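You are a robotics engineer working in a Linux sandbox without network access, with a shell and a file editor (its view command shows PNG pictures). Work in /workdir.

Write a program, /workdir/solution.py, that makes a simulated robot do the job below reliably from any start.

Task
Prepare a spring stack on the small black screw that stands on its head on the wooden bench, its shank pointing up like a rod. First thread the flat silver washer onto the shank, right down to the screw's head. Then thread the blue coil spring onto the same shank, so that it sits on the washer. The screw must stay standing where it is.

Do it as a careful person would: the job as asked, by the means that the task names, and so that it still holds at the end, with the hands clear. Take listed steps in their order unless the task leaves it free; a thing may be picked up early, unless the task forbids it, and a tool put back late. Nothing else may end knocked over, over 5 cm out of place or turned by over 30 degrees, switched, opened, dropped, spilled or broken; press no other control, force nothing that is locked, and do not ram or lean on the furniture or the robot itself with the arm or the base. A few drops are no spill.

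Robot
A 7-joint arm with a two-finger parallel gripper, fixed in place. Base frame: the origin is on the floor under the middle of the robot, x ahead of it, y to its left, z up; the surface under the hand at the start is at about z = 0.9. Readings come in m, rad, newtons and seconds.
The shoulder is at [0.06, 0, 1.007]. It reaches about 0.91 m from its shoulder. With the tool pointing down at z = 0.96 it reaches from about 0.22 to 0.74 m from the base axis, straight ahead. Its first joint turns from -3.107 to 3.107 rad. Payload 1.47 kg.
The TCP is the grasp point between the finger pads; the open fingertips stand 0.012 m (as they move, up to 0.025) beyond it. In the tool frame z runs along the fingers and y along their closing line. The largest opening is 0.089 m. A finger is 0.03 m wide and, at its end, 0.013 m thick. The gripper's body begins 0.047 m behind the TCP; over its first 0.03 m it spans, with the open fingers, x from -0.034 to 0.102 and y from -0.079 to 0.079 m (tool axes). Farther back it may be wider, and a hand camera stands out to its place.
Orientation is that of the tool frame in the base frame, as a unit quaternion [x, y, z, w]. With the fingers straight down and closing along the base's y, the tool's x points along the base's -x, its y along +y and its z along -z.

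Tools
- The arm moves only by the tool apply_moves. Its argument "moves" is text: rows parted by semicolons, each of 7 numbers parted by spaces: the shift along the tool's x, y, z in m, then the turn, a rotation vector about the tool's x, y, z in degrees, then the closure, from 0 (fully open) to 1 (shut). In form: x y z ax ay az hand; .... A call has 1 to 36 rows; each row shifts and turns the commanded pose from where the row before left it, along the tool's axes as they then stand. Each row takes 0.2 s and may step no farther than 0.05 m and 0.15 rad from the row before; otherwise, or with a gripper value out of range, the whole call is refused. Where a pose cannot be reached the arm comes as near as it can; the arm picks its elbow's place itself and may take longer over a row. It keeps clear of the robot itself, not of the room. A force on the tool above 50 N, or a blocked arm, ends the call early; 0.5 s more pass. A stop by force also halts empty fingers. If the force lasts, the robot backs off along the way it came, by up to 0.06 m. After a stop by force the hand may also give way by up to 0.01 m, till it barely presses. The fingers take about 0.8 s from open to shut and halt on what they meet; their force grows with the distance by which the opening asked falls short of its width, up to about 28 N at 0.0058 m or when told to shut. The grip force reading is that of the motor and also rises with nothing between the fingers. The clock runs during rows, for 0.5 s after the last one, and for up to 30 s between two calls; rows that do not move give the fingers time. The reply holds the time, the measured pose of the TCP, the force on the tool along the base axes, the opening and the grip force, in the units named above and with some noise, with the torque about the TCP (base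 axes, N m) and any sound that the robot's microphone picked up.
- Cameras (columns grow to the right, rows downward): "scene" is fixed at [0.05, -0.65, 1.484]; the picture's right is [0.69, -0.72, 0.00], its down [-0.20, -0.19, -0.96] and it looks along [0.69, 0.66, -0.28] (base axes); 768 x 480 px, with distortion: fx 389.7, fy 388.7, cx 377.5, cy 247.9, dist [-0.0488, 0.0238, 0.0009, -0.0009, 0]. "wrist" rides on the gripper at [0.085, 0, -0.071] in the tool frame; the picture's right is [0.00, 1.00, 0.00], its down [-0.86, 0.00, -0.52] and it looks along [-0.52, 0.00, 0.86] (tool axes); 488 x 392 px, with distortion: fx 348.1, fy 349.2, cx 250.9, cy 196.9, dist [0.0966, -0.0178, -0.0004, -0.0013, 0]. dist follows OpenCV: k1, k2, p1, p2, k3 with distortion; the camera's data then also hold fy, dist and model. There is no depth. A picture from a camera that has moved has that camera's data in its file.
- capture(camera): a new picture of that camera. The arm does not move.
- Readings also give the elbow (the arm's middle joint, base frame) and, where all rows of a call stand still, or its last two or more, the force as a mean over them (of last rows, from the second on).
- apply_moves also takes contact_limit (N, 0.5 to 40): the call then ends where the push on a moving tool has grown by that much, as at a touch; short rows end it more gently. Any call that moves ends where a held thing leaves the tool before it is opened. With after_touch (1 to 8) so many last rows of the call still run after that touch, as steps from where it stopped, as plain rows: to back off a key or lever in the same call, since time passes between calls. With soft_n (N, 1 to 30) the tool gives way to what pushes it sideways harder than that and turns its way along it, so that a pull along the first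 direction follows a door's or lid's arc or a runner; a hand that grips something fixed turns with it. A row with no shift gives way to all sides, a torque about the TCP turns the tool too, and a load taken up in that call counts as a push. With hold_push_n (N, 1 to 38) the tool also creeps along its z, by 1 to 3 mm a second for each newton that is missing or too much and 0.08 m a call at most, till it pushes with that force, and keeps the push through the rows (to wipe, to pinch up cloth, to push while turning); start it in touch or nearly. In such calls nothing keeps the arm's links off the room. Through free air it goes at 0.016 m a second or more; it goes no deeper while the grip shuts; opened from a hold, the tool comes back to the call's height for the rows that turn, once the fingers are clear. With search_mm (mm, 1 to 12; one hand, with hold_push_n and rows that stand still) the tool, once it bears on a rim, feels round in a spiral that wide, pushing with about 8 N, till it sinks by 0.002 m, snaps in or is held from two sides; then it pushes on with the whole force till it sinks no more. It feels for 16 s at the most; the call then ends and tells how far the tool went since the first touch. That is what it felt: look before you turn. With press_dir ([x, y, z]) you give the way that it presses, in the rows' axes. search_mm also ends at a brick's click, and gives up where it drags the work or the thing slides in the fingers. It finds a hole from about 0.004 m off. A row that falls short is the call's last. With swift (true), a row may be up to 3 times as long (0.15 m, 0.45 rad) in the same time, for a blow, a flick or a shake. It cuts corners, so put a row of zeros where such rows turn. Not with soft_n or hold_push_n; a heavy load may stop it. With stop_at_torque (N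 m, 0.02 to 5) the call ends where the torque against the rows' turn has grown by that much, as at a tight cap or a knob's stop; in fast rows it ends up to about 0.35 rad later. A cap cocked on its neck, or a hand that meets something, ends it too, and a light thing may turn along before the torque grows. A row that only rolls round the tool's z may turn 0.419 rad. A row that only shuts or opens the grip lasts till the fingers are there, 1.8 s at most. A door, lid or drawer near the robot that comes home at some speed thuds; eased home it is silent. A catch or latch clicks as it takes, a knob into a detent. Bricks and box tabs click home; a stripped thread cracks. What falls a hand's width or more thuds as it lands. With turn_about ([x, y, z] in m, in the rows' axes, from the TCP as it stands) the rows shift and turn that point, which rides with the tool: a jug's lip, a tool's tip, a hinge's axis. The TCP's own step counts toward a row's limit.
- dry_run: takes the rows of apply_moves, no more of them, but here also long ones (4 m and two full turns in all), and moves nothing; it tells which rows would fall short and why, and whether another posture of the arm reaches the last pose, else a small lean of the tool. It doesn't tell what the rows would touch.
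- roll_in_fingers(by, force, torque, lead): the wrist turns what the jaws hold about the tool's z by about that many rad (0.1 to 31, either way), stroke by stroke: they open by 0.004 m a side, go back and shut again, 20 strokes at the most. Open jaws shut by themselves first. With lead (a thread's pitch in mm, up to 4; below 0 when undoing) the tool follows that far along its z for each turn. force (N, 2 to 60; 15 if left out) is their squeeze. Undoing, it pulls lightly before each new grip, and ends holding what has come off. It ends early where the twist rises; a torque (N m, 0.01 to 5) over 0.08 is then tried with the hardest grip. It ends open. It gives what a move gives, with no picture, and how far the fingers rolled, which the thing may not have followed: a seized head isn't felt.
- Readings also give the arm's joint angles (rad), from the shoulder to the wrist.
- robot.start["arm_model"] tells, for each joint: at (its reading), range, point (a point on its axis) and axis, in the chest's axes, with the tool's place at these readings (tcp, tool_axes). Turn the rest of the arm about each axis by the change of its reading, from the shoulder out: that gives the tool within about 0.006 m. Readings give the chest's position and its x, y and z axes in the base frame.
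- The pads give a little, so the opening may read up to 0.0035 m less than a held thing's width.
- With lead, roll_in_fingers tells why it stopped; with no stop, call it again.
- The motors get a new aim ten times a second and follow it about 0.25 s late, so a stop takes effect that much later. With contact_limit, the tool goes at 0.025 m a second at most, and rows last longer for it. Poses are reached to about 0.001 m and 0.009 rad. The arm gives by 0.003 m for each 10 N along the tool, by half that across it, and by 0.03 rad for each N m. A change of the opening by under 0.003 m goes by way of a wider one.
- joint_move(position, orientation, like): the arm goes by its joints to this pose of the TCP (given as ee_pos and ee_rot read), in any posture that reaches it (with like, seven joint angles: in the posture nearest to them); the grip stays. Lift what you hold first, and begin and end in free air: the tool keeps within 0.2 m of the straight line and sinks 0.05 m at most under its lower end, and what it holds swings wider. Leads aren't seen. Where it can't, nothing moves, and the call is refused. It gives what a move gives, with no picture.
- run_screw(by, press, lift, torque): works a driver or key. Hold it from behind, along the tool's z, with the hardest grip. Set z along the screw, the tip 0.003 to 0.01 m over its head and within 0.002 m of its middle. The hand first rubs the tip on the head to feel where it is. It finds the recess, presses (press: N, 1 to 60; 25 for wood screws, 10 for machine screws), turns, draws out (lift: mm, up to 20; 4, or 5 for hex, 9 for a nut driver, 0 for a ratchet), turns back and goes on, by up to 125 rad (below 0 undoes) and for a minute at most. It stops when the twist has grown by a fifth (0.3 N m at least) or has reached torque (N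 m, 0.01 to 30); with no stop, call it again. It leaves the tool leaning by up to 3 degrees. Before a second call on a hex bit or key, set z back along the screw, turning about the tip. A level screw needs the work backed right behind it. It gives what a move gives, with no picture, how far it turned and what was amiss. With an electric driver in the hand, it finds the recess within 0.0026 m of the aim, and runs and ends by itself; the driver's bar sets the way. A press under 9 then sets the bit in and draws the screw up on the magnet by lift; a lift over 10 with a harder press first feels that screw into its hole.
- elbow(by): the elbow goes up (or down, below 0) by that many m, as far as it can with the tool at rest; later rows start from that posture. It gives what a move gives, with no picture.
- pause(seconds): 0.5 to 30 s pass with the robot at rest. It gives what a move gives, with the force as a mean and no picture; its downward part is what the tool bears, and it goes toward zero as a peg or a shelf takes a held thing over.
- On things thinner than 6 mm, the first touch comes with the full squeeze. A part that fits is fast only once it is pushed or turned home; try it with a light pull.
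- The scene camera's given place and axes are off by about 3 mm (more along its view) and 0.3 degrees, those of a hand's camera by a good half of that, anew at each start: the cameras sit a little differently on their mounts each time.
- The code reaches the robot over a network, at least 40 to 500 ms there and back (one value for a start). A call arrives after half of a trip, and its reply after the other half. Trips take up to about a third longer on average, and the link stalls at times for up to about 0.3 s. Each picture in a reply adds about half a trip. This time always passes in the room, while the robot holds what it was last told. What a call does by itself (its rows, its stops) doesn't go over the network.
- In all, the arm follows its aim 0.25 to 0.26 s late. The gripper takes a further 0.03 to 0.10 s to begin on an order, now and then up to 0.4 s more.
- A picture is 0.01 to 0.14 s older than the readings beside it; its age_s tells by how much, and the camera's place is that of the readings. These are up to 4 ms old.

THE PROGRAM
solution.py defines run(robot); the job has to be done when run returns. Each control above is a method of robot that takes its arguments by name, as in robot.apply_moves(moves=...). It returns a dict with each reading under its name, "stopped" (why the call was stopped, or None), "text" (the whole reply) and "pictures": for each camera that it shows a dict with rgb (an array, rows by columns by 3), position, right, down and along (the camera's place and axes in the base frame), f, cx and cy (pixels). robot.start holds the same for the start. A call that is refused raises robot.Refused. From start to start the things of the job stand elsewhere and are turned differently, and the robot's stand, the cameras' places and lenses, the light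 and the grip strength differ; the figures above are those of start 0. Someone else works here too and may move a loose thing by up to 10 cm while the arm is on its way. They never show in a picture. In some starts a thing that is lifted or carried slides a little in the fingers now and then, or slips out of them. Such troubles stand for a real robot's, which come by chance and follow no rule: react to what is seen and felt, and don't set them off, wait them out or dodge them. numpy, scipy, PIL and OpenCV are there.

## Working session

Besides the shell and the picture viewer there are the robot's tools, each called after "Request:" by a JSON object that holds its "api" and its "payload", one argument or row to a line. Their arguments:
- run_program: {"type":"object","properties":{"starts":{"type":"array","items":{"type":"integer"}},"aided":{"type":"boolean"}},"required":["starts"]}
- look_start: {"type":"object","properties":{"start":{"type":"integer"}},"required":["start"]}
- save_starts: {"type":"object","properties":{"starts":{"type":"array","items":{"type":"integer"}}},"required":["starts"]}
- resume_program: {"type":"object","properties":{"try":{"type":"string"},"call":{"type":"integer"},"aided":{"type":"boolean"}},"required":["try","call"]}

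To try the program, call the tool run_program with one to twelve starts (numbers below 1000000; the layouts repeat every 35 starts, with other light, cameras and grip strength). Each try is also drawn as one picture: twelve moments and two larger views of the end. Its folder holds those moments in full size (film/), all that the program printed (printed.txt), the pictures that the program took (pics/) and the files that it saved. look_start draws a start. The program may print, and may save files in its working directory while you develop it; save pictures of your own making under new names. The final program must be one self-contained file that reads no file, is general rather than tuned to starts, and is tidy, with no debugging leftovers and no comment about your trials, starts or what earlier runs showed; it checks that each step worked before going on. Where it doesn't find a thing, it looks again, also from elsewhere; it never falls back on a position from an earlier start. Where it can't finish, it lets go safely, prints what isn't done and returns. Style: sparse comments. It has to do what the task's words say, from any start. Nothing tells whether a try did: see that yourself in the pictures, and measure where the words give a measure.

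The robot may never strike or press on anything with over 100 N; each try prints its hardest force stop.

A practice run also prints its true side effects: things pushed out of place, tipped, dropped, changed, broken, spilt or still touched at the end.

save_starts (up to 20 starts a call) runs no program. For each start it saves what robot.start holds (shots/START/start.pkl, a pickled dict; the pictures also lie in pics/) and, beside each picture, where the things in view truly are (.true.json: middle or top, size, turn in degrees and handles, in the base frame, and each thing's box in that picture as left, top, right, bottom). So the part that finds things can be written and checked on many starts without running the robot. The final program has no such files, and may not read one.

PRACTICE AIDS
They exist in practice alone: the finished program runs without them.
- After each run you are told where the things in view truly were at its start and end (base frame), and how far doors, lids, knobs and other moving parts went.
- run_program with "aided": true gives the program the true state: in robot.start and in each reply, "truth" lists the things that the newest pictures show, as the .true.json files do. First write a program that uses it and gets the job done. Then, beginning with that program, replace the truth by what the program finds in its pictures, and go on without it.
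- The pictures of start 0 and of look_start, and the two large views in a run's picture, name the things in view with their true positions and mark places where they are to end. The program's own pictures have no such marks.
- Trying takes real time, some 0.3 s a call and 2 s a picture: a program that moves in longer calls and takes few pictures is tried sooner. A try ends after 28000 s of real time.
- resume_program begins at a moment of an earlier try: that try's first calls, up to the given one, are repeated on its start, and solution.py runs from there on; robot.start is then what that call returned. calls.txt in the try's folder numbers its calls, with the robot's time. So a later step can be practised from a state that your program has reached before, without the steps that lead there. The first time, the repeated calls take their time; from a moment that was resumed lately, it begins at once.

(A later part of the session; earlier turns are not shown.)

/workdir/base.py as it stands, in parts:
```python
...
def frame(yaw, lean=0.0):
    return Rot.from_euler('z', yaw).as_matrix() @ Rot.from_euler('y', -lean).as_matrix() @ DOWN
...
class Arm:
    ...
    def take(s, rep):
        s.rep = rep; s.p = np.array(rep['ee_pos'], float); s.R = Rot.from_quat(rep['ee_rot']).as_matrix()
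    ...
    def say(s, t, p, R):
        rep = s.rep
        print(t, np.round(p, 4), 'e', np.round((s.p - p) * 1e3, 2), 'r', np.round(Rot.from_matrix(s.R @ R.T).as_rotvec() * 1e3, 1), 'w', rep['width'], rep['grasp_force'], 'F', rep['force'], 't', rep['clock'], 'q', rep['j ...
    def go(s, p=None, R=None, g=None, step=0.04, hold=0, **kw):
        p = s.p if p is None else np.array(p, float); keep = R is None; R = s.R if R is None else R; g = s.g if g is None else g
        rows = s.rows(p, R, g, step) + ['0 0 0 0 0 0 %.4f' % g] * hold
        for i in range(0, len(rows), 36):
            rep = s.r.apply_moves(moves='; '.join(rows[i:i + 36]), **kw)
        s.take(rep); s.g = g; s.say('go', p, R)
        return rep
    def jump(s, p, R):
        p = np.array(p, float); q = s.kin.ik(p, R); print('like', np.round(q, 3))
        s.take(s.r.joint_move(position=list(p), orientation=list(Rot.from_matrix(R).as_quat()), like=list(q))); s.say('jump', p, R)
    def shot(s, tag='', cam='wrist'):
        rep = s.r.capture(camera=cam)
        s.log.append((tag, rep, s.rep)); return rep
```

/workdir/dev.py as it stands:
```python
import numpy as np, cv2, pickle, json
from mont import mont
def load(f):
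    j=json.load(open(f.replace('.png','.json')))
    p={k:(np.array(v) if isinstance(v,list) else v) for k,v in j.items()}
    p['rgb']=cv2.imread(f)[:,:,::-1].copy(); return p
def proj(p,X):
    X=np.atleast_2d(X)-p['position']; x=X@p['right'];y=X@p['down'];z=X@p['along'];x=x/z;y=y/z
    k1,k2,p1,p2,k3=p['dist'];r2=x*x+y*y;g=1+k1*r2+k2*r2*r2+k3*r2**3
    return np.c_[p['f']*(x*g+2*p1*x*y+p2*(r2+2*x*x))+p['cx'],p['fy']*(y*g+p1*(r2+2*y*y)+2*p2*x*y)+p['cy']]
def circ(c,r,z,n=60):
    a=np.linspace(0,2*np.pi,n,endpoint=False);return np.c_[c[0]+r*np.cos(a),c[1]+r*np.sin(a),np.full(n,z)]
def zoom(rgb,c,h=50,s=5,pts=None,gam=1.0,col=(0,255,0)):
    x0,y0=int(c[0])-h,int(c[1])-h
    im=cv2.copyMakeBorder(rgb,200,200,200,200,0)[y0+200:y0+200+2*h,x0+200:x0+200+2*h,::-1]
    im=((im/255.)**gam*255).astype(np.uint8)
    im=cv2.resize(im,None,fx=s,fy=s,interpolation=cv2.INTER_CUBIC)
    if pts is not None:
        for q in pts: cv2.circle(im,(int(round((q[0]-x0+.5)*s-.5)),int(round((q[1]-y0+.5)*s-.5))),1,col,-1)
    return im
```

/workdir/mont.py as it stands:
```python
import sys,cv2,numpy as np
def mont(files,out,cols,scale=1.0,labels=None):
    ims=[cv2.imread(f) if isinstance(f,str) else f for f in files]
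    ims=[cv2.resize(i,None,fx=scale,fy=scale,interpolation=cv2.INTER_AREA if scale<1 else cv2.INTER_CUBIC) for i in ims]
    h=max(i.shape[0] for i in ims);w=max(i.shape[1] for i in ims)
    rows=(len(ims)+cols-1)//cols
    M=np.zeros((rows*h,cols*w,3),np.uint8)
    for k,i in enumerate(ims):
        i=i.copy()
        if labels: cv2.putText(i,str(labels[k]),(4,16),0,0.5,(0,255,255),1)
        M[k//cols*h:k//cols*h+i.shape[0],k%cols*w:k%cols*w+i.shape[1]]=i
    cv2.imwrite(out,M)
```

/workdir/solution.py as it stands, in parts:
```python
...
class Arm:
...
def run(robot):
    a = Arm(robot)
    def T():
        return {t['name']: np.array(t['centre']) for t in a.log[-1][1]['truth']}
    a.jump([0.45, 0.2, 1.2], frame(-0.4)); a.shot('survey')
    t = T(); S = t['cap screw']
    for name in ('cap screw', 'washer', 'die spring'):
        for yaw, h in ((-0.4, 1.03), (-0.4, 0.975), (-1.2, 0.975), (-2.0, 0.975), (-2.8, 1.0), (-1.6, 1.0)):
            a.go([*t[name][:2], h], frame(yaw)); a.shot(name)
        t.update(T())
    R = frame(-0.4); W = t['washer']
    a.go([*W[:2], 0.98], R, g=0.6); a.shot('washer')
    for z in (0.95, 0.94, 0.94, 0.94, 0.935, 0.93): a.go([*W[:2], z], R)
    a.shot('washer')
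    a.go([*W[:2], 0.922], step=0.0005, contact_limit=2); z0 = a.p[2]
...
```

View /workdir/v/a.png

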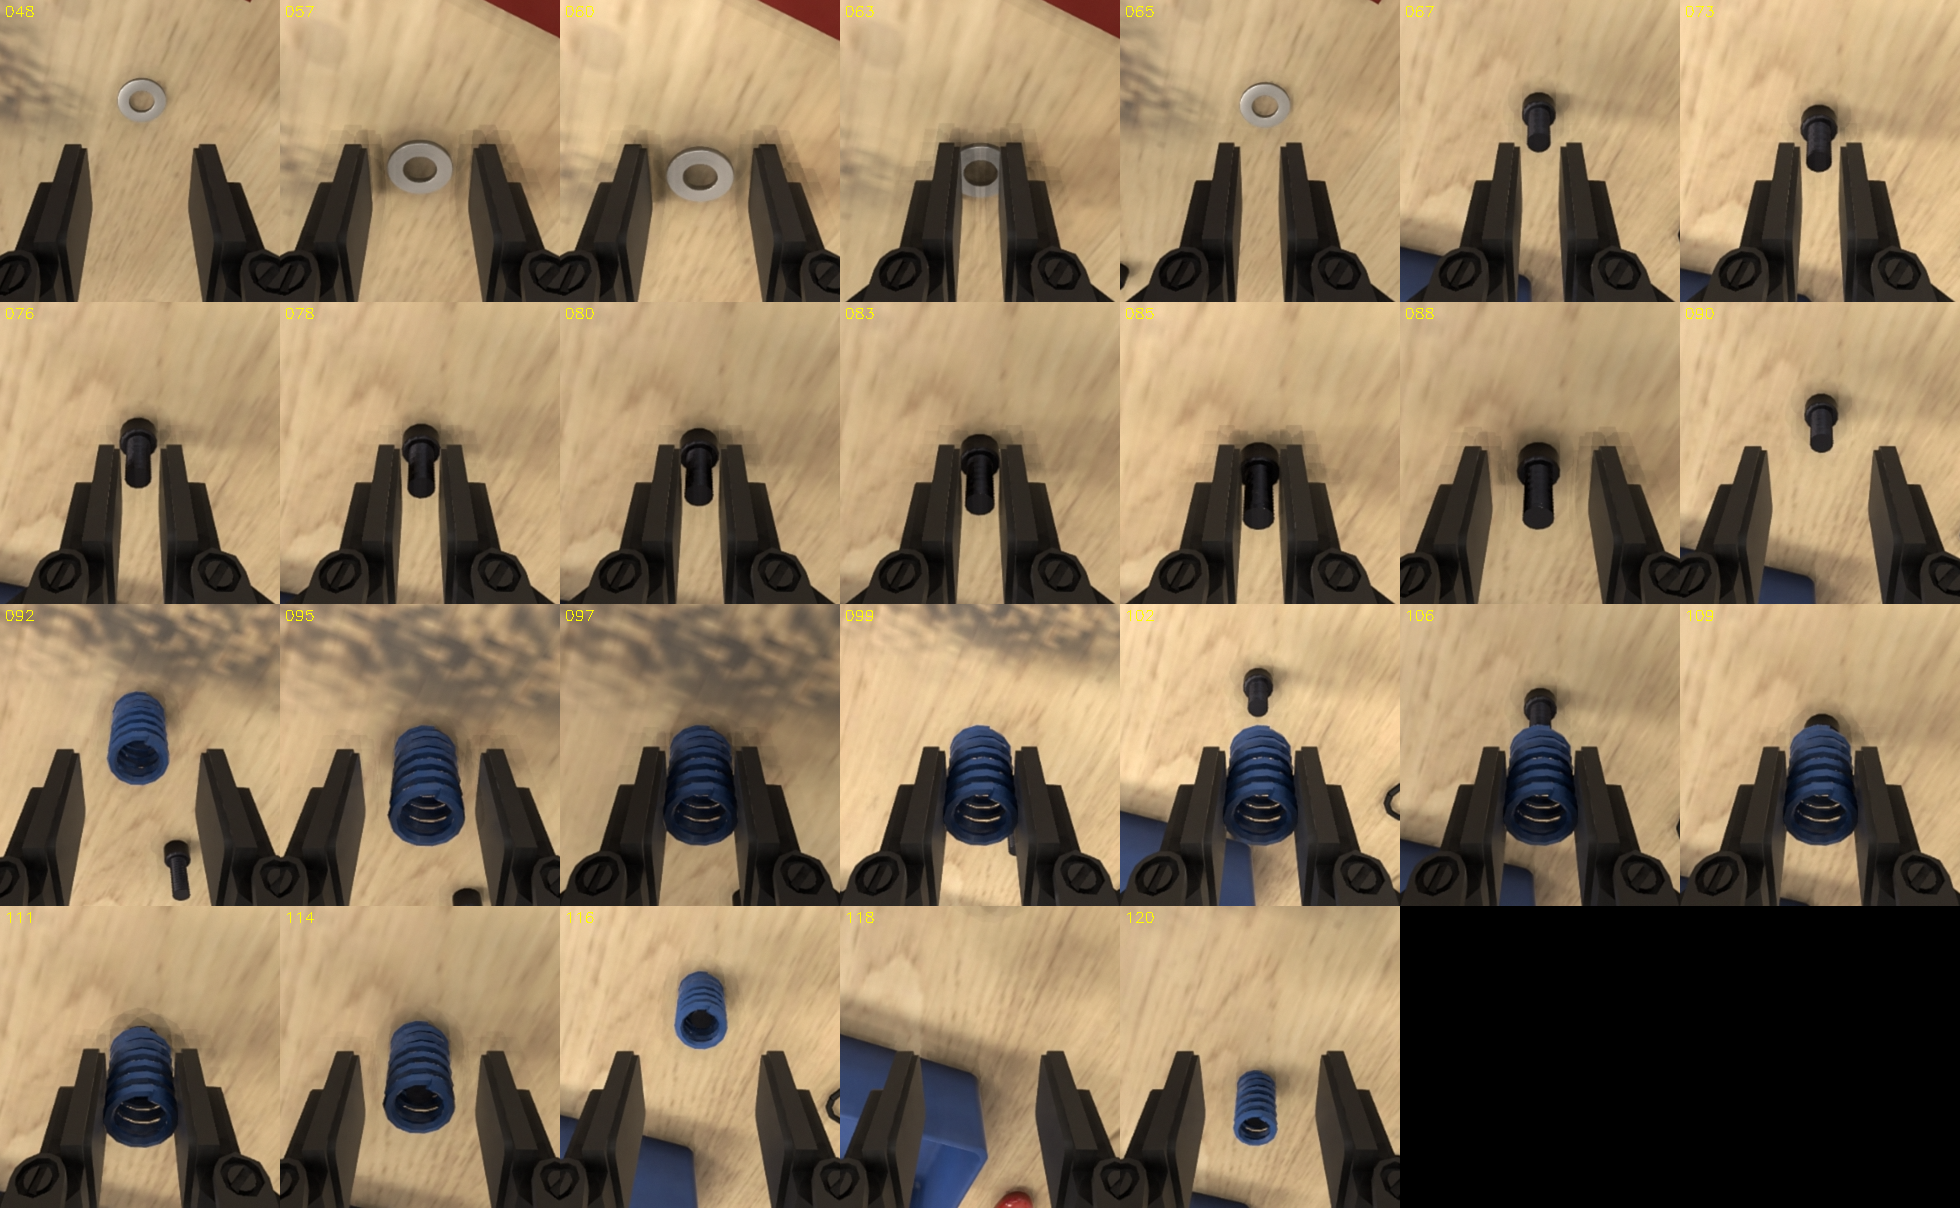

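```bash
cd /workdir; cat > fit0.py <<'E'
from dev import *
from scipy.optimize import least_squares
from scipy.spatial.transform import Rotation as Rot
from scipy import ndimage as ndi
class View:
    def __init__(s,p):
        s.p=p; s.rgb=p['rgb'].astype(np.float32); s.C0=np.array(p['position']); s.A0=Rot.from_matrix(np.c_[p['right'],p['down'],p['along']]).as_matrix()
        s.K=np.array([[p['f'],0,p['cx']],[0,p['fy'],p['cy']],[0,0,1]]); s.dist=np.array(p['dist'],float)
    def pose(s,m): return s.C0+s.A0@m[:3], s.A0@Rot.from_rotvec(m[3:6]).as_matrix()
    def proj(s,X,m):
        C,A=s.pose(m); return proj(dict(s.p,position=C,right=A[:,0],down=A[:,1],along=A[:,2]),X)
    def rays(s,uv):
        n=cv2.undistortPointsIter(np.asarray(uv,float).reshape(-1,1,2),s.K,s.dist,None,None,(3,20,1e-9)).reshape(-1,2); return np.c_[n,np.ones(len(n))]
def gap(C,D,base,cyl):
    out=[]
    sl=D[:,:2]/D[:,2:]
    for r,z0,z1 in cyl:
        q=C[:2]-base[:2]+(base[2]+z0-C[2])*sl
        t=np.clip(-(q*sl).sum(1)/(sl*sl).sum(1),0,z1-z0)
        out.append(np.linalg.norm(q+t[:,None]*sl,axis=1)-r)
    return np.min(out,0)
def outline(v,m,base,cyl):
    P=[];N=[]
    for r,z0,z1 in cyl:
        h=cv2.convexHull(v.proj(np.r_[circ(base,r,base[2]+z0),circ(base,r,base[2]+z1)],m).astype(np.float32))[:,0].astype(float)
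        h=np.r_[h,h[:1]];L=np.r_[0,np.cumsum(np.linalg.norm(np.diff(h,axis=0),axis=1))];t=np.arange(0,L[-1],1.5)
        q=np.c_[np.interp(t,L,h[:,0]),np.interp(t,L,h[:,1])];d=np.roll(q,-1,0)-np.roll(q,1,0);n=np.c_[d[:,1],-d[:,0]];n/=np.linalg.norm(n,axis=1)[:,None]
        n*=np.sign(((q-q.mean(0))*n).sum());P.append(q);N.append(n)
    P=np.vstack(P);N=np.vstack(N);C,A=v.pose(m)
    k=gap(C,v.rays(P+N*1.5)@A.T,base,cyl)>0.0003
    return P[k],N[k]
def edges(F,P,N,reach):
    t=np.arange(-reach-1,reach+1.01,0.25)
    X=P[:,None]+t[None,:,None]*N[:,None]
    S=ndi.map_coordinates(F,[X[...,1],X[...,0]],order=1,mode='nearest')
    G=-ndi.gaussian_filter1d(S,2.5,axis=1,order=1)*4
    i=G[:,4:-4].argmax(1)+4;r=np.arange(len(P));a,b,c=G[r,i-1],G[r,i],G[r,i+1]
    o=t[i]+0.25*np.clip(0.5*(a-c)/(a-2*b+c-1e-9),-1,1)
    return P+o[:,None]*N,b
def feat(v,k):
    r,g,b=v.rgb.transpose(2,0,1)
    return {'screw':-v.rgb.max(2),'spring':b-r,'washer':(b-r)/(b+r+20)*300}[k]
if __name__=='__main__':
    L=pickle.load(open('runs/004_start0/log.pkl','rb'))
    V={k:[View(x[1]['pictures']['wrist']) for x in L if x[0]==n][:6] for k,n in (('screw','cap screw'),('washer','washer'),('spring','die spring'))}
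    V['washer']+= [View(x[1]['pictures']['wrist']) for x in L if x[0]=='washer'][7:9]
    x=np.r_[np.zeros(6),598,149,520,284,499,166, 7.7,4.7,10,30, 12,6.5,2.5, 12.5,38, 0.]
    def un(x):
        y=x/1e3
        return y[:6],{'screw':[(np.r_[y[6:8],.9],[(y[12],0,y[14]),(y[13],y[14],y[15])],1)],
          'washer':[(np.r_[y[8:10],.9],[(y[16],y[18],y[18])],1),(np.r_[y[8:10],.9],[(y[17],y[18],y[18])],-1)],
          'spring':[(np.r_[y[10:12],.9],[(y[19],0,y[20])],1)]}
    for reach in (6,4,2,2):
        m,M=un(x);obs=[]
        for k in V:
            for v in V[k]:
                for j,(b,c,sg) in enumerate(M[k]):
                    P,N=outline(v,m,b,c);E,g=edges(feat(v,k),P,N*sg,reach);ok=g>0.4*np.median(g)
                    obs.append((k,j,v,v.rays(E[ok]),E[ok]))
        def res(x,sep=False):
            m,M=un(x);o=[]
            for k,j,v,D,_ in obs:
                C,A=v.pose(m);b,c,sg=M[k][j];sc=348/((b-C)@A[:,2])
                o.append((gap(C,D@A.T,b,c)*sc-sg*x[21])*(0.3 if k=='spring' else 1))
            return o if sep else np.r_[np.concatenate(o),x[:3]/2*1,x[3:6]/3*1,(x[18]-2.5)*50]
        x=least_squares(res,x,loss='soft_l1',f_scale=0.3).x
        print(np.round(x,2))
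    m,M=un(x);ims=[]
    for k in V:
        for v in V[k]:
            oo=[o for o in obs if o[2] is v]
            def r1(d):
                C,A=v.pose(m);return np.concatenate([gap(C,D@A.T,M[k][j][0]+np.r_[d/1e3,0],M[k][j][1])*348/((M[k][j][0]-C)@A[:,2])-M[k][j][2]*x[21] for _,j,_,D,_ in oo])
            s=least_squares(r1,np.zeros(2),loss='soft_l1',f_scale=.3);print(k,np.round(s.x,2),'rms',np.round(np.std(s.fun),2))
            P=np.vstack([outline(v,m,b,c)[0] for b,c,_ in M[k]]);ims.append(zoom(v.p['rgb'],P.mean(0),55,3,P))
    mont(ims,'v/a.png',6)
E
python3 fit0.py
```

```text
[ 5.8000e-01 -1.0400e+00  2.1600e+00  1.1100e+00 -1.0000e-01 -1.9000e-01
  5.9823e+02  1.4748e+02  5.2037e+02  2.8332e+02  4.9943e+02  1.6438e+02
  7.7700e+00  4.9600e+00  8.7400e+00  2.8800e+01  1.2060e+01  5.8800e+00
  1.7500e+00  1.2030e+01  3.5500e+01 -2.4000e-01]
[ 6.2000e-01 -1.1300e+00  2.1500e+00  6.3000e-01 -2.8000e-01 -1.6000e-01
  5.9823e+02  1.4748e+02  5.2038e+02  2.8332e+02  4.9945e+02  1.6429e+02
  7.8000e+00  4.9700e+00  8.6900e+00  2.8750e+01  1.2070e+01  5.8600e+00
  1.7200e+00  1.2000e+01  3.5440e+01 -2.6000e-01]
[ 6.2000e-01 -1.1300e+00  2.1500e+00  6.2000e-01 -2.7000e-01 -1.6000e-01
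  5.9823e+02  1.4748e+02  5.2038e+02  2.8332e+02  4.9945e+02  1.6429e+02
  7.8000e+00  4.9700e+00  8.6900e+00  2.8760e+01  1.2070e+01  5.8600e+00
  1.7200e+00  1.2000e+01  3.5450e+01 -2.6000e-01]
[ 6.2000e-01 -1.1300e+00  2.1500e+00  6.2000e-01 -2.8000e-01 -1.6000e-01
  5.9823e+02  1.4748e+02  5.2038e+02  2.8332e+02  4.9945e+02  1.6429e+02
  7.8000e+00  4.9700e+00  8.7000e+00  2.8760e+01  1.2070e+01  5.8600e+00
  1.7200e+00  1.2000e+01  3.5450e+01 -2.6000e-01]
screw [ 0.12 -0.05] rms 0.14
screw [ 0.03 -0.03] rms 0.16
screw [0.03 0.05] rms 0.16
screw [-0.05 -0.02] rms 0.15
screw [-0.1  -0.01] rms 0.14
screw [ 0.01 -0.  ] rms 0.13
washer [-0.21  0.12] rms 0.14
washer [ 0.14 -0.06] rms 0.19
washer [ 0.05 -0.07] rms 0.12
washer [-0.03  0.09] rms 0.15
washer [ 0.17 -0.17] rms 0.1
washer [-0.12  0.03] rms 0.15
washer [-0.09  0.  ] rms 0.31
washer [0.05 0.02] rms 0.31
spring [0.08 0.13] rms 0.34
spring [0.34 0.  ] rms 0.47
spring [-0.1  -0.25] rms 0.61
spring [-0.11 -0.1 ] rms 0.66
spring [0.15 0.23] rms 0.58
spring [-0.11 -0.14] rms 0.53
```

View /workdir/v/a.png

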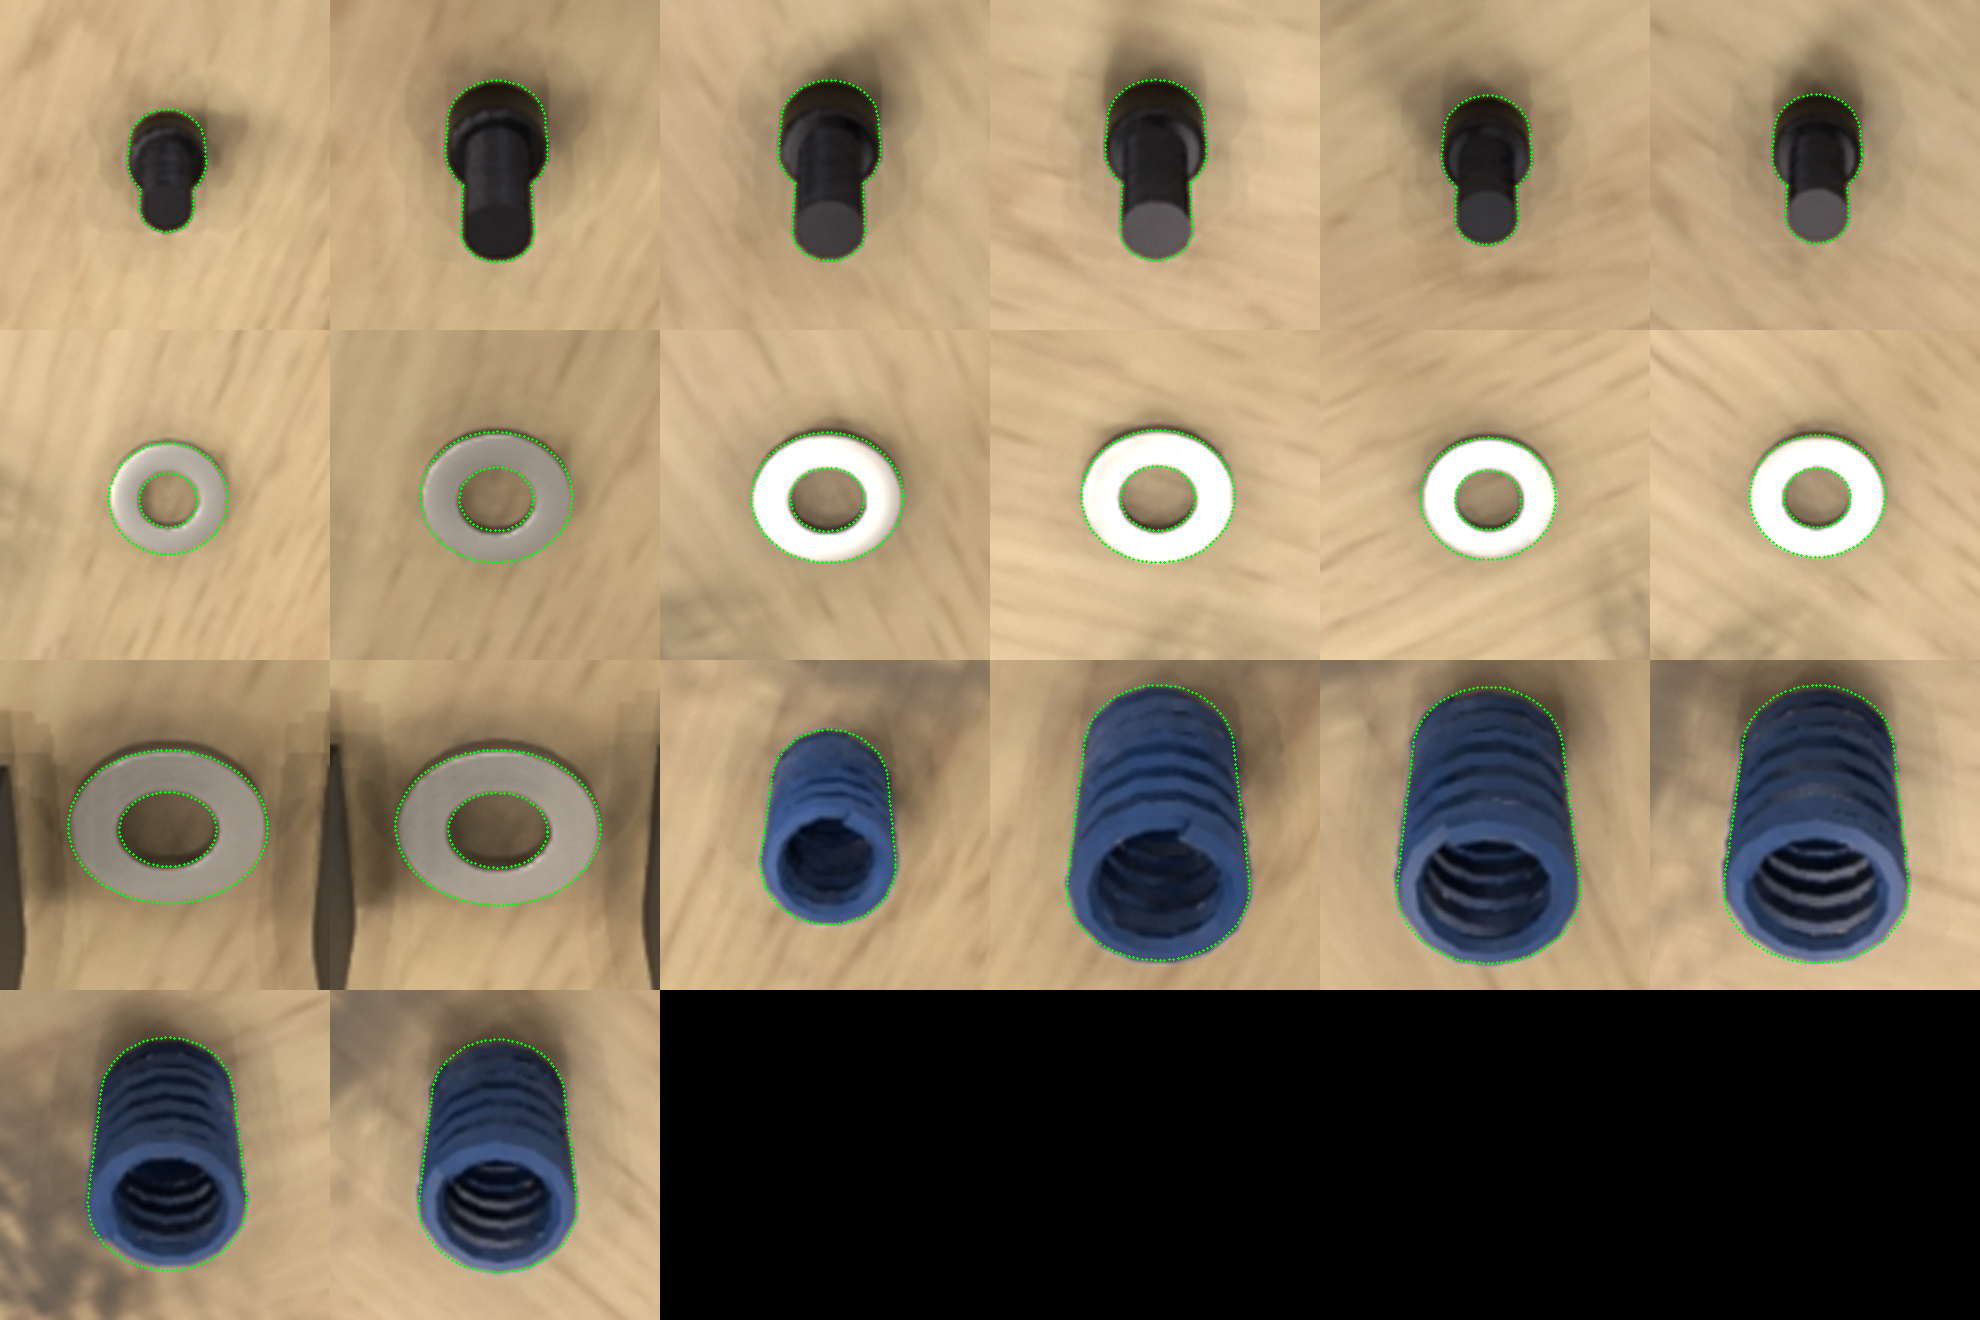

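```bash
cd /workdir; cat base.py > solution.py; cat >> solution.py <<'E'
def run(robot):
    a = Arm(robot)
    a.jump([0.45, 0.2, 1.2], frame(-0.4))
    R = frame(-0.4); W = np.array([0.5204, 0.2833]); S = np.array([0.5982, 0.1475])
    a.go([*W, 1.0], R, g=0.62)
    rec = []
    def raw(d, n, tag):
        for _ in range(n):
            rep = robot.apply_moves(moves='%f %f %f 0 0 0 0.62' % tuple(np.array(d) / 1e3)); a.take(rep)
            rec.append((tag, d, rep['ee_pos'], rep['ee_rot'], rep['joint angles']))
    raw((0, 0, 0), 6, 'still'); raw((0, 0, .5), 30, 'z')
    raw((.2, 0, 0), 15, 'x+'); raw((-.2, 0, 0), 15, 'x-'); raw((0, .2, 0), 15, 'y+'); raw((0, -.2, 0), 15, 'y-'); raw((0, 0, 3), 12, 'Z'); raw((0, 0, -3), 5, 'Z-')
    pickle.dump(rec, open('rec.pkl', 'wb'))
    a.go([*W, 0.93], R)
    a.go([*W, 0.922], step=0.0005, contact_limit=2)
    rep = robot.apply_moves(moves='; '.join(['0 0 0 0 0 0 0.62'] * 3), hold_push_n=3); a.take(rep); a.say('push', a.p, R); print(rep['text'][-300:])
    rep = robot.apply_moves(moves='; '.join('0 0 0 0 0 0 %.3f' % g for g in (0.66, 0.7, 0.74, 0.78, 0.82, 0.82, 0.82)), hold_push_n=3); a.take(rep); a.say('close', a.p, R); a.g = 0.82
    a.shot('heldw')
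    a.go([*W, 0.975], step=0.005); a.shot('heldw')
    a.go([*S, 0.975], R, step=0.02); a.shot('heldw')
    for z in (0.965, 0.96): a.go([*S, z]); a.shot('heldw')
    for z in (0.955, 0.95, 0.945, 0.94): a.go([*S, z], step=0.0005, contact_limit=2); a.shot('heldw')
    a.go([*S, 0.933], step=0.0005, contact_limit=2); a.shot('heldw')
    a.go(g=0.6, hold=3); a.shot('stack')
    a.go([*S, 0.975], step=0.01); a.shot('stack')
    pickle.dump(a.log, open('log.pkl', 'wb'))
E
```

```text
(no output)
```

Request:
{"api": "run_program", "payload": {
  "starts": [0],
  "aided": true
}}

```text
start 0: the program ran to its end; ended at 157 s after 142 calls; force stops 0; side effects: none; picture: runs/005_start0/film.png
truly, at the start (base frame, m): washer middle [0.52, 0.284, 0.901], turned 135.0 degrees; cap screw middle [0.598, 0.149, 0.915], turned 33.0 degrees; die spring middle [0.499, 0.166, 0.919], turned 138.0 degrees; red shop rag middle [0.318, 0.346, 0.903]
truly, at the end (base frame, m): washer middle [0.597, 0.148, 0.911], turned 137.0 degrees; cap screw middle [0.596, 0.147, 0.915], turned 34.0 degrees; die spring middle [0.499, 0.166, 0.919], turned 138.0 degrees; o-ring middle [0.716, 0.207, 0.902], turned -135.0 degrees; cracked rusty washer middle [0.706, 0.02, 0.905], turned -95.0 degrees; blue parts bin middle [0.695, -0.012, 0.93], turned -45.0 degrees; left finishing bench drawer middle [0.577, 0.123, 0.778], slid to 0.0 (shut 0.0, open 0.415); felt oil dauber middle [0.863, 0.311, 0.943], turned -135.0 degrees; blue ink pad middle [0.7, 0.474, 0.906], turned -45.0 degrees; red shop rag middle [0.318, 0.346, 0.903]; felt oil pad middle [0.94, 0.234, 0.91], turned -135.0 degrees; paint brush middle [0.921, 0.002, 0.908], turned -42.0 degrees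; green parts bin middle [0.822, -0.139, 0.93], turned -45.0 degrees
truly, parts that move: left finishing bench drawer slides from 0 (shut) to 415 (open) mm: 0 at the start, 0 to 0 on the way, 0 at the end
now lies on the row's line, as far along as the tool got
push [0.5206 0.2827 0.9248] e [0. 0. 0.] r [0.  0.  1.3] w 0.0335 0.2 F [-1.3, -2.0, 3.5] t 124.1 q [0.641, 0.272, -0.098, 1.822, 0.03, 1.047, -2.215] 
0.0335
grasp_force: 0.2
joint angles: [0.641, 0.272, -0.098, 1.822, 0.03, 1.047, -2.215]
elbow: [0.1671, 0.0745, 1.2746]
joints allow a turn about the tool's z of: [5.934, -0.873]
chest position: [-0.0001, -0.0003, 1.0069]
chest axes: [[1.0, 0.0, 0.0001], [0.0, 1.0, 0.0001], [-0.0001, -0.0001, 1.0]]
close [0.5207 0.2822 0.9253] e [0. 0. 0.] r [0.4 2.  1.3] w 0.0234 27.0 F [-1.0, -0.2, 3.6] t 126.7 q [0.637, 0.272, -0.098, 1.822, 0.031, 1.051, -2.217] 
go [0.5204 0.2833 0.975 ] e [-0.8  0.3 -2.6] r [ 2.  -0.4 -0. ] w 0.0234 26.6 F [-0.5, 1.0, 0.4] t 129.9 q [0.632, 0.232, -0.089, 1.735, 0.026, 1.175, -2.21] 
go [0.5982 0.1475 0.975 ] e [1.8 0.7 2. ] r [2.8 3.5 3.2] w 0.0234 27.1 F [-0.4, -0.1, 0.6] t 132.8 q [0.412, 0.302, -0.169, 1.63, 0.058, 1.215, -2.515] 
go [0.5982 0.1475 0.965 ] e [0.1 0.1 0.3] r [0. 0. 0.] w 0.0234 26.8 F [-0.5, -1.1, -0.5] t 134.2 q [0.412, 0.302, -0.168, 1.665, 0.058, 1.18, -2.515] 
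go [0.5982 0.1475 0.96  ] e [-0.5 -1.  -0.9] r [-0.  0. -2.] w 0.0234 26.5 F [-0.3, 0.3, 0.8] t 135.6 q [0.41, 0.304, -0.168, 1.681, 0.058, 1.164, -2.517] 
go [0.5982 0.1475 0.955 ] e [-0.3  0.3 -1.3] r [0. 0. 0.] w 0.0234 27.0 F [0.3, -1.2, 0.3] t 138.7 q [0.41, 0.311, -0.166, 1.686, 0.058, 1.152, -2.515] 
go [0.5982 0.1475 0.95  ] e [ 0.1  0.2 -0.7] r [0. 0. 0.] w 0.0234 27.1 F [-0.1, -0.2, -0.3] t 141.5 q [0.408, 0.314, -0.164, 1.695, 0.059, 1.14, -2.515] 
go [0.5982 0.1475 0.945 ] e [1.6 0.2 1.2] r [0. 0. 0.] w 0.0234 26.4 F [0.5, -0.4, 0.4] t 144.6 q [0.407, 0.321, -0.162, 1.695, 0.059, 1.133, -2.517] 
go [0.5982 0.1475 0.94  ] e [-1.6 -1.2 -1. ] r [0. 0. 0.] w 0.0234 26.6 F [-0.9, 0.0, 0.2] t 148.4 q [0.407, 0.314, -0.162, 1.724, 0.059, 1.11, -2.519] 
go [0.5982 0.1475 0.933 ] e [ 0.3 -0.4  2.3] r [0. 0. 0.] w 0.0234 27.3 F [-0.4, 0.3, 0.9] t 151.7 q [0.405, 0.325, -0.161, 1.721, 0.061, 1.103, -2.519] stopped in row 11: the force on the tool changed by as much as was asked; the commanded pose now lies on the row's line, as far along as the tool got
go [0.5985 0.1471 0.9353] e [0. 0. 0.] r [0. 0. 0.] w 0.0355 0.2 F [-0.6, -0.3, 0.2] t 154.0 q [0.405, 0.325, -0.161, 1.721, 0.061, 1.103, -2.519] 
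go [0.5982 0.1475 0.975 ] e [-0.1  0.  -0.8] r [0. 0. 0.] w 0.0355 0.0 F [0.2, -0.6, 0.2] t 156.0 q [0.4, 0.297, -0.155, 1.648, 0.052, 1.204, -2.512]
```

```bash
cd /workdir; python3 -c "
import pickle,numpy as np
from base import *
rec=pickle.load(open('runs/005_start0/rec.pkl','rb'))
R=Rot.from_quat(rec[0][3]).as_matrix();p0=np.array(rec[0][2]);c=np.zeros(3)
for t,d,p,r,q in rec:
    c+=d; m=R.T@(np.array(p)-p0)*1e3
    print('%-5s'%t,'cmd %5.1f %5.1f %5.1f'%tuple(c),'err %5.1f %5.1f %5.1f'%tuple(m-c),*['%d'%round(v*1e3) for v in q])
"; python3 -c "
from mont import *
import glob
f=sorted(glob.glob('runs/005_start0/pics/*wrist.png'))[1:]
mont([cv2.imread(x)[160:330,175:325] for x in f],'v/a.png',6,2,[x[-13:-10] for x in f])
"
```

```text
still cmd   0.0   0.0   0.0 err   0.0   0.0   0.0 663 220 -122 1670 28 1251 -2208
still cmd   0.0   0.0   0.0 err   0.0   0.0   0.0 663 220 -122 1670 28 1251 -2208
still cmd   0.0   0.0   0.0 err   0.0   0.0   0.0 663 220 -122 1670 28 1251 -2208
still cmd   0.0   0.0   0.0 err   0.0   0.0   0.0 663 220 -122 1670 28 1251 -2208
still cmd   0.0   0.0   0.0 err   0.0   0.0   0.0 663 220 -122 1670 28 1251 -2208
still cmd   0.0   0.0   0.0 err   0.0   0.0   0.0 663 220 -122 1670 28 1251 -2208
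z     cmd   0.0   0.0   0.5 err  -0.1   0.3   0.7 663 220 -122 1674 28 1250 -2208
z     cmd   0.0   0.0   1.0 err   0.0  -0.0   0.9 663 222 -122 1676 28 1246 -2208
z     cmd   0.0   0.0   1.5 err   0.0  -0.0   0.4 663 222 -122 1676 28 1246 -2208
z     cmd   0.0   0.0   2.0 err   0.0  -0.0  -0.1 663 222 -122 1676 28 1246 -2208
z     cmd   0.0   0.0   2.5 err   0.4  -0.9   0.7 663 218 -122 1682 26 1243 -2210
z     cmd   0.0   0.0   3.0 err   0.3  -0.9   0.9 663 218 -122 1684 26 1241 -2210
z     cmd   0.0   0.0   3.5 err   0.5  -0.7   1.6 663 218 -122 1688 26 1237 -2210
z     cmd   0.0   0.0   4.0 err   0.1  -0.0   1.0 663 222 -122 1682 28 1237 -2208
z     cmd   0.0   0.0   4.5 err  -0.0   0.2   1.6 663 222 -122 1686 28 1236 -2210
z     cmd   0.0   0.0   5.0 err  -0.0   0.2   1.1 663 222 -122 1686 28 1236 -2210
z     cmd   0.0   0.0   5.5 err  -0.0   0.2   0.6 663 222 -122 1686 28 1236 -2210
z     cmd   0.0   0.0   6.0 err   0.3   0.1   1.1 663 223 -122 1688 28 1232 -2210
z     cmd   0.0   0.0   6.5 err   0.3   0.1   0.6 663 223 -122 1688 28 1232 -2210
z     cmd   0.0   0.0   7.0 err   0.1   0.1   1.0 663 223 -120 1689 28 1229 -2210
z     cmd   0.0   0.0   7.5 err   0.1   0.1   0.6 663 223 -120 1689 28 1230 -2210
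z     cmd   0.0   0.0   8.0 err   0.1   0.1   0.1 663 223 -120 1689 28 1230 -2210
z     cmd   0.0   0.0   8.5 err   0.0   0.3   0.6 663 223 -120 1693 28 1227 -2210
z     cmd   0.0   0.0   9.0 err   0.2   0.0   1.1 663 223 -120 1695 28 1223 -2210
z     cmd   0.0   0.0   9.5 err   0.3  -0.8   0.6 663 220 -120 1700 26 1222 -2210
z     cmd   0.0   0.0  10.0 err   0.8   0.2   0.3 663 223 -120 1696 28 1223 -2206
z     cmd   0.0   0.0  10.5 err   0.8   0.2  -0.3 663 223 -120 1696 28 1223 -2206
z     cmd   0.0   0.0  11.0 err   1.2   0.4   0.3 663 223 -119 1698 28 1220 -2206
z     cmd   0.0   0.0  11.5 err   0.0  -0.2   0.8 661 225 -120 1700 28 1218 -2210
z     cmd   0.0   0.0  12.0 err   0.1  -0.0   1.3 661 225 -120 1702 28 1215 -2210
z     cmd   0.0   0.0  12.5 err   0.1  -0.0   0.8 661 225 -120 1702 28 1215 -2210
z     cmd   0.0   0.0  13.0 err   0.1  -0.0   0.3 661 225 -120 1702 28 1215 -2210
z     cmd   0.0   0.0  13.5 err   0.2  -0.1   1.0 661 225 -120 1705 28 1213 -2210
z     cmd   0.0   0.0  14.0 err   0.2  -0.1   0.4 661 225 -120 1705 28 1213 -2210
z     cmd   0.0   0.0  14.5 err   0.3   0.0   0.8 661 227 -119 1707 28 1210 -2210
z     cmd   0.0   0.0  15.0 err   0.3   0.0   0.2 661 225 -119 1707 28 1210 -2210
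x+    cmd   0.2   0.0  15.0 err   0.5  -0.9   1.7 661 223 -119 1714 28 1206 -2210
x+    cmd   0.4   0.0  15.0 err   0.3  -0.8   1.5 661 223 -119 1714 28 1206 -2210
x+    cmd   0.6   0.0  15.0 err   0.8  -0.5   0.3 663 222 -119 1712 26 1208 -2206
x+    cmd   0.8   0.0  15.0 err   0.5  -0.5   0.4 661 222 -119 1712 26 1208 -2208
x+    cmd   1.0   0.0  15.0 err   0.3  -0.5   0.4 661 222 -119 1712 26 1208 -2208
x+    cmd   1.2   0.0  15.0 err   0.1  -0.5   0.4 661 222 -119 1712 26 1208 -2208
x+    cmd   1.4   0.0  15.0 err   1.2  -0.2   1.3 663 222 -117 1716 26 1206 -2204
x+    cmd   1.6   0.0  15.0 err   0.8  -0.3   1.3 663 222 -117 1716 26 1206 -2204
x+    cmd   1.8   0.0  15.0 err   0.6  -0.3   1.3 663 222 -117 1716 26 1206 -2204
x+    cmd   2.0   0.0  15.0 err   0.4  -0.3   1.3 663 222 -117 1716 26 1206 -2204
x+    cmd   2.2   0.0  15.0 err   0.4  -1.0   0.2 663 216 -117 1719 26 1206 -2204
x+    cmd   2.4   0.0  15.0 err   0.2  -1.0   0.3 663 218 -117 1717 26 1208 -2204
x+    cmd   2.6   0.0  15.0 err   0.0  -1.0   0.3 663 218 -117 1717 26 1208 -2204
x+    cmd   2.8   0.0  15.0 err   1.0  -0.5   0.3 665 216 -117 1719 26 1206 -2203
x+    cmd   3.0   0.0  15.0 err   0.4   0.3   1.9 665 222 -117 1717 26 1206 -2203
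x-    cmd   2.8   0.0  15.0 err   0.5   0.2   1.7 665 220 -117 1717 26 1204 -2203
x-    cmd   2.6   0.0  15.0 err   0.7   0.2   1.7 665 220 -117 1717 26 1204 -2203
x-    cmd   2.4   0.0  15.0 err  -0.1  -0.4   1.4 663 222 -117 1716 26 1206 -2204
x-    cmd   2.2   0.0  15.0 err   0.3  -0.4   1.4 663 222 -117 1716 26 1206 -2204
x-    cmd   2.0   0.0  15.0 err   0.5  -0.4   1.4 663 222 -117 1716 26 1206 -2204
x-    cmd   1.8   0.0  15.0 err   0.5  -0.2   1.4 663 222 -117 1716 26 1206 -2204
x-    cmd   1.6   0.0  15.0 err   0.6   0.0   1.3 663 223 -117 1714 26 1206 -2204
x-    cmd   1.4   0.0  15.0 err   0.8   0.0   1.3 663 223 -117 1714 26 1206 -2204
x-    cmd   1.2   0.0  15.0 err  -0.2  -0.4   1.2 661 223 -117 1712 26 1206 -2208
x-    cmd   1.0   0.0  15.0 err   0.2  -0.3   1.2 661 223 -117 1712 26 1206 -2206
x-    cmd   0.8   0.0  15.0 err   0.4  -0.4   1.2 661 223 -117 1712 26 1206 -2206
x-    cmd   0.6   0.0  15.0 err  -0.4  -0.4   0.2 660 223 -119 1710 26 1210 -2210
x-    cmd   0.4   0.0  15.0 err  -0.1  -0.8   1.3 660 225 -119 1712 26 1206 -2210
x-    cmd   0.2   0.0  15.0 err  -0.0  -0.7   1.2 660 225 -119 1712 26 1206 -2210
x-    cmd   0.0   0.0  15.0 err   0.3  -0.8   1.2 660 225 -119 1712 26 1206 -2210
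y+    cmd   0.0   0.2  15.0 err  -0.3   0.1   1.2 660 229 -117 1707 28 1208 -2210
y+    cmd   0.0   0.4  15.0 err  -0.3  -0.1   1.3 660 227 -117 1707 28 1208 -2210
y+    cmd   0.0   0.6  15.0 err  -0.3  -0.3   1.3 660 227 -117 1707 28 1208 -2210
y+    cmd   0.0   0.8  15.0 err  -0.3  -0.5   1.3 660 227 -117 1707 28 1208 -2210
y+    cmd   0.0   1.0  15.0 err   0.5   0.8   1.2 661 230 -117 1703 28 1208 -2206
y+    cmd   0.0   1.2  15.0 err   0.3   0.4   1.3 661 230 -117 1703 28 1208 -2206
y+    cmd   0.0   1.4  15.0 err   0.3   0.2   1.3 661 230 -117 1703 28 1208 -2206
y+    cmd   0.0   1.6  15.0 err   0.3   0.0   1.3 661 230 -117 1703 28 1208 -2206
y+    cmd   0.0   1.8  15.0 err   0.3  -0.2   1.3 661 230 -117 1703 28 1208 -2206
y+    cmd   0.0   2.0  15.0 err   0.3  -0.4   1.3 661 230 -117 1703 28 1208 -2206
y+    cmd   0.0   2.2  15.0 err  -0.1   0.3   1.3 660 234 -117 1700 28 1210 -2206
y+    cmd   0.0   2.4  15.0 err   0.1  -0.1   0.1 660 234 -117 1698 28 1211 -2206
y+    cmd   0.0   2.6  15.0 err   0.0  -0.1   1.3 660 234 -115 1698 28 1210 -2206
y+    cmd   0.0   2.8  15.0 err   0.0  -0.3   1.3 660 234 -115 1700 28 1210 -2206
y+    cmd   0.0   3.0  15.0 err   1.0   0.3   0.1 661 232 -115 1698 28 1213 -2204
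y-    cmd   0.0   2.8  15.0 err  -0.2  -0.5   1.3 660 234 -115 1698 28 1210 -2206
y-    cmd   0.0   2.6  15.0 err   0.8   0.3   1.1 661 232 -115 1700 28 1210 -2204
y-    cmd   0.0   2.4  15.0 err   0.7   0.5   1.1 661 232 -115 1700 28 1210 -2204
y-    cmd   0.0   2.2  15.0 err   0.7   0.7   1.1 661 232 -115 1700 28 1210 -2204
y-    cmd   0.0   2.0  15.0 err   0.1  -0.6   1.0 660 230 -115 1703 28 1210 -2206
y-    cmd   0.0   1.8  15.0 err   0.2  -0.3   1.0 660 230 -115 1703 28 1210 -2206
y-    cmd   0.0   1.6  15.0 err   0.2  -0.1   1.0 660 230 -115 1703 28 1210 -2206
y-    cmd   0.0   1.4  15.0 err   0.2   0.1   1.0 660 230 -115 1703 28 1210 -2206
y-    cmd   0.0   1.2  15.0 err   0.2   0.3   1.0 660 230 -115 1703 28 1210 -2206
y-    cmd   0.0   1.0  15.0 err   0.2   0.5   1.0 660 230 -115 1703 28 1210 -2206
y-    cmd   0.0   0.8  15.0 err   0.6  -0.3   1.2 660 227 -115 1709 26 1208 -2206
y-    cmd   0.0   0.6  15.0 err   0.5   0.1   1.1 660 227 -115 1709 26 1208 -2206
y-    cmd   0.0   0.4  15.0 err   0.5   0.3   1.1 660 227 -115 1709 26 1208 -2206
y-    cmd   0.0   0.2  15.0 err   0.5   0.5   1.1 660 227 -115 1709 26 1208 -2206
y-    cmd   0.0   0.0  15.0 err   0.5   0.7   1.1 660 227 -115 1709 26 1208 -2206
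Z     cmd   0.0   0.0  18.0 err  -0.1  -0.8   1.3 658 225 -115 1719 26 1199 -2210
Z     cmd   0.0   0.0  21.0 err   0.2  -0.6   0.3 656 227 -115 1723 26 1192 -2210
Z     cmd   0.0   0.0  24.0 err   0.2  -0.4   0.7 656 229 -113 1730 26 1183 -2210
Z     cmd   0.0   0.0  27.0 err   0.1  -0.9   0.2 656 230 -113 1735 28 1176 -2210
Z     cmd   0.0   0.0  30.0 err   0.6   0.6   0.6 656 234 -112 1738 28 1169 -2208
Z     cmd   0.0   0.0  33.0 err   0.2  -0.2   0.7 654 236 -112 1747 28 1161 -2208
Z     cmd   0.0   0.0  36.0 err   0.3  -0.0   1.0 654 237 -112 1752 28 1152 -2208
Z     cmd   0.0   0.0  39.0 err   0.4   0.2   1.1 654 241 -110 1758 28 1145 -2208
Z     cmd   0.0   0.0  42.0 err   0.2   0.6   1.2 654 244 -110 1765 28 1136 -2210
Z     cmd   0.0   0.0  45.0 err   0.6  -0.8   1.1 653 243 -110 1775 28 1126 -2210
Z     cmd   0.0   0.0  48.0 err   0.7  -0.8   1.5 653 244 -108 1780 28 1119 -2210
Z     cmd   0.0   0.0  51.0 err   0.7  -0.8   1.1 653 248 -108 1785 28 1110 -2210
Z-    cmd   0.0   0.0  48.0 err   0.5  -0.8   0.8 651 244 -108 1780 28 1119 -2210
Z-    cmd   0.0   0.0  45.0 err   0.2   0.2   0.6 651 244 -106 1770 28 1127 -2208
Z-    cmd   0.0   0.0  42.0 err   0.4  -0.0   0.7 651 241 -106 1765 28 1136 -2208
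Z-    cmd   0.0   0.0  39.0 err   1.8  -0.4   0.7 651 236 -106 1765 26 1141 -2206
Z-    cmd   0.0   0.0  36.0 err   1.3   0.3   0.9 651 237 -105 1754 26 1150 -2206
```

View /workdir/v/a.png

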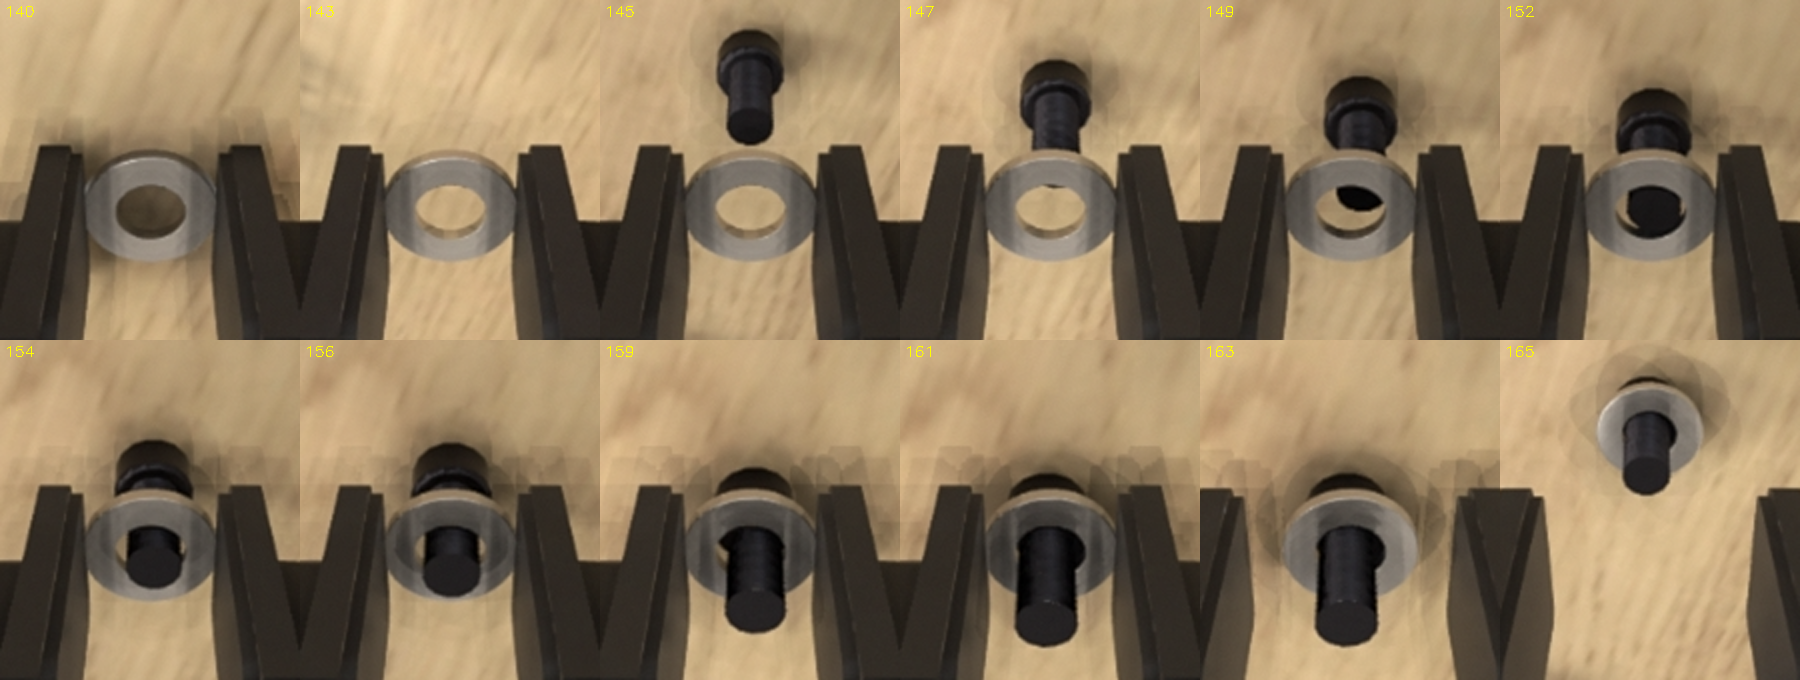

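```bash
cd /workdir; cat base.py > solution.py; cat >> solution.py <<'E'
def run(robot):
    a = Arm(robot); a.say = lambda *x: None
    T = {}
    def upd():
        for t in a.log[-1][1]['truth']:
            c = np.array(t['centre'])
            if t['name'] in T and t['name'] != 'cracked rusty washer' and np.linalg.norm(T[t['name']] - c) > 0.003: print('MOVED', t['name'], T[t['name']], c, a.rep['clock'], a.p)
            T[t['name']] = c
    for t in robot.start['truth']: T[t['name']] = np.array(t['centre'])
    for i, az in enumerate((0.0, 0.45, 0.9)):
        p = [0.47 * np.cos(az), 0.47 * np.sin(az), 1.22]
        (a.go if i else a.jump)(p, frame(az - 0.6)); a.shot('survey'); upd()
    for name in ('cap screw', 'washer', 'die spring'):
        for rel, h in ((-0.6, 1.06), (-1.6, 1.01), (-0.8, 0.99)):
            c = T[name][:2]; r = np.linalg.norm(c); az = np.arctan2(c[1], c[0])
            a.go([*(c * min(1, 0.73 / r)), h], frame(az + rel), g=0.55); a.shot(name); upd()
    pickle.dump(a.log, open('log.pkl', 'wb'))
E
```

```text
(no output)
```

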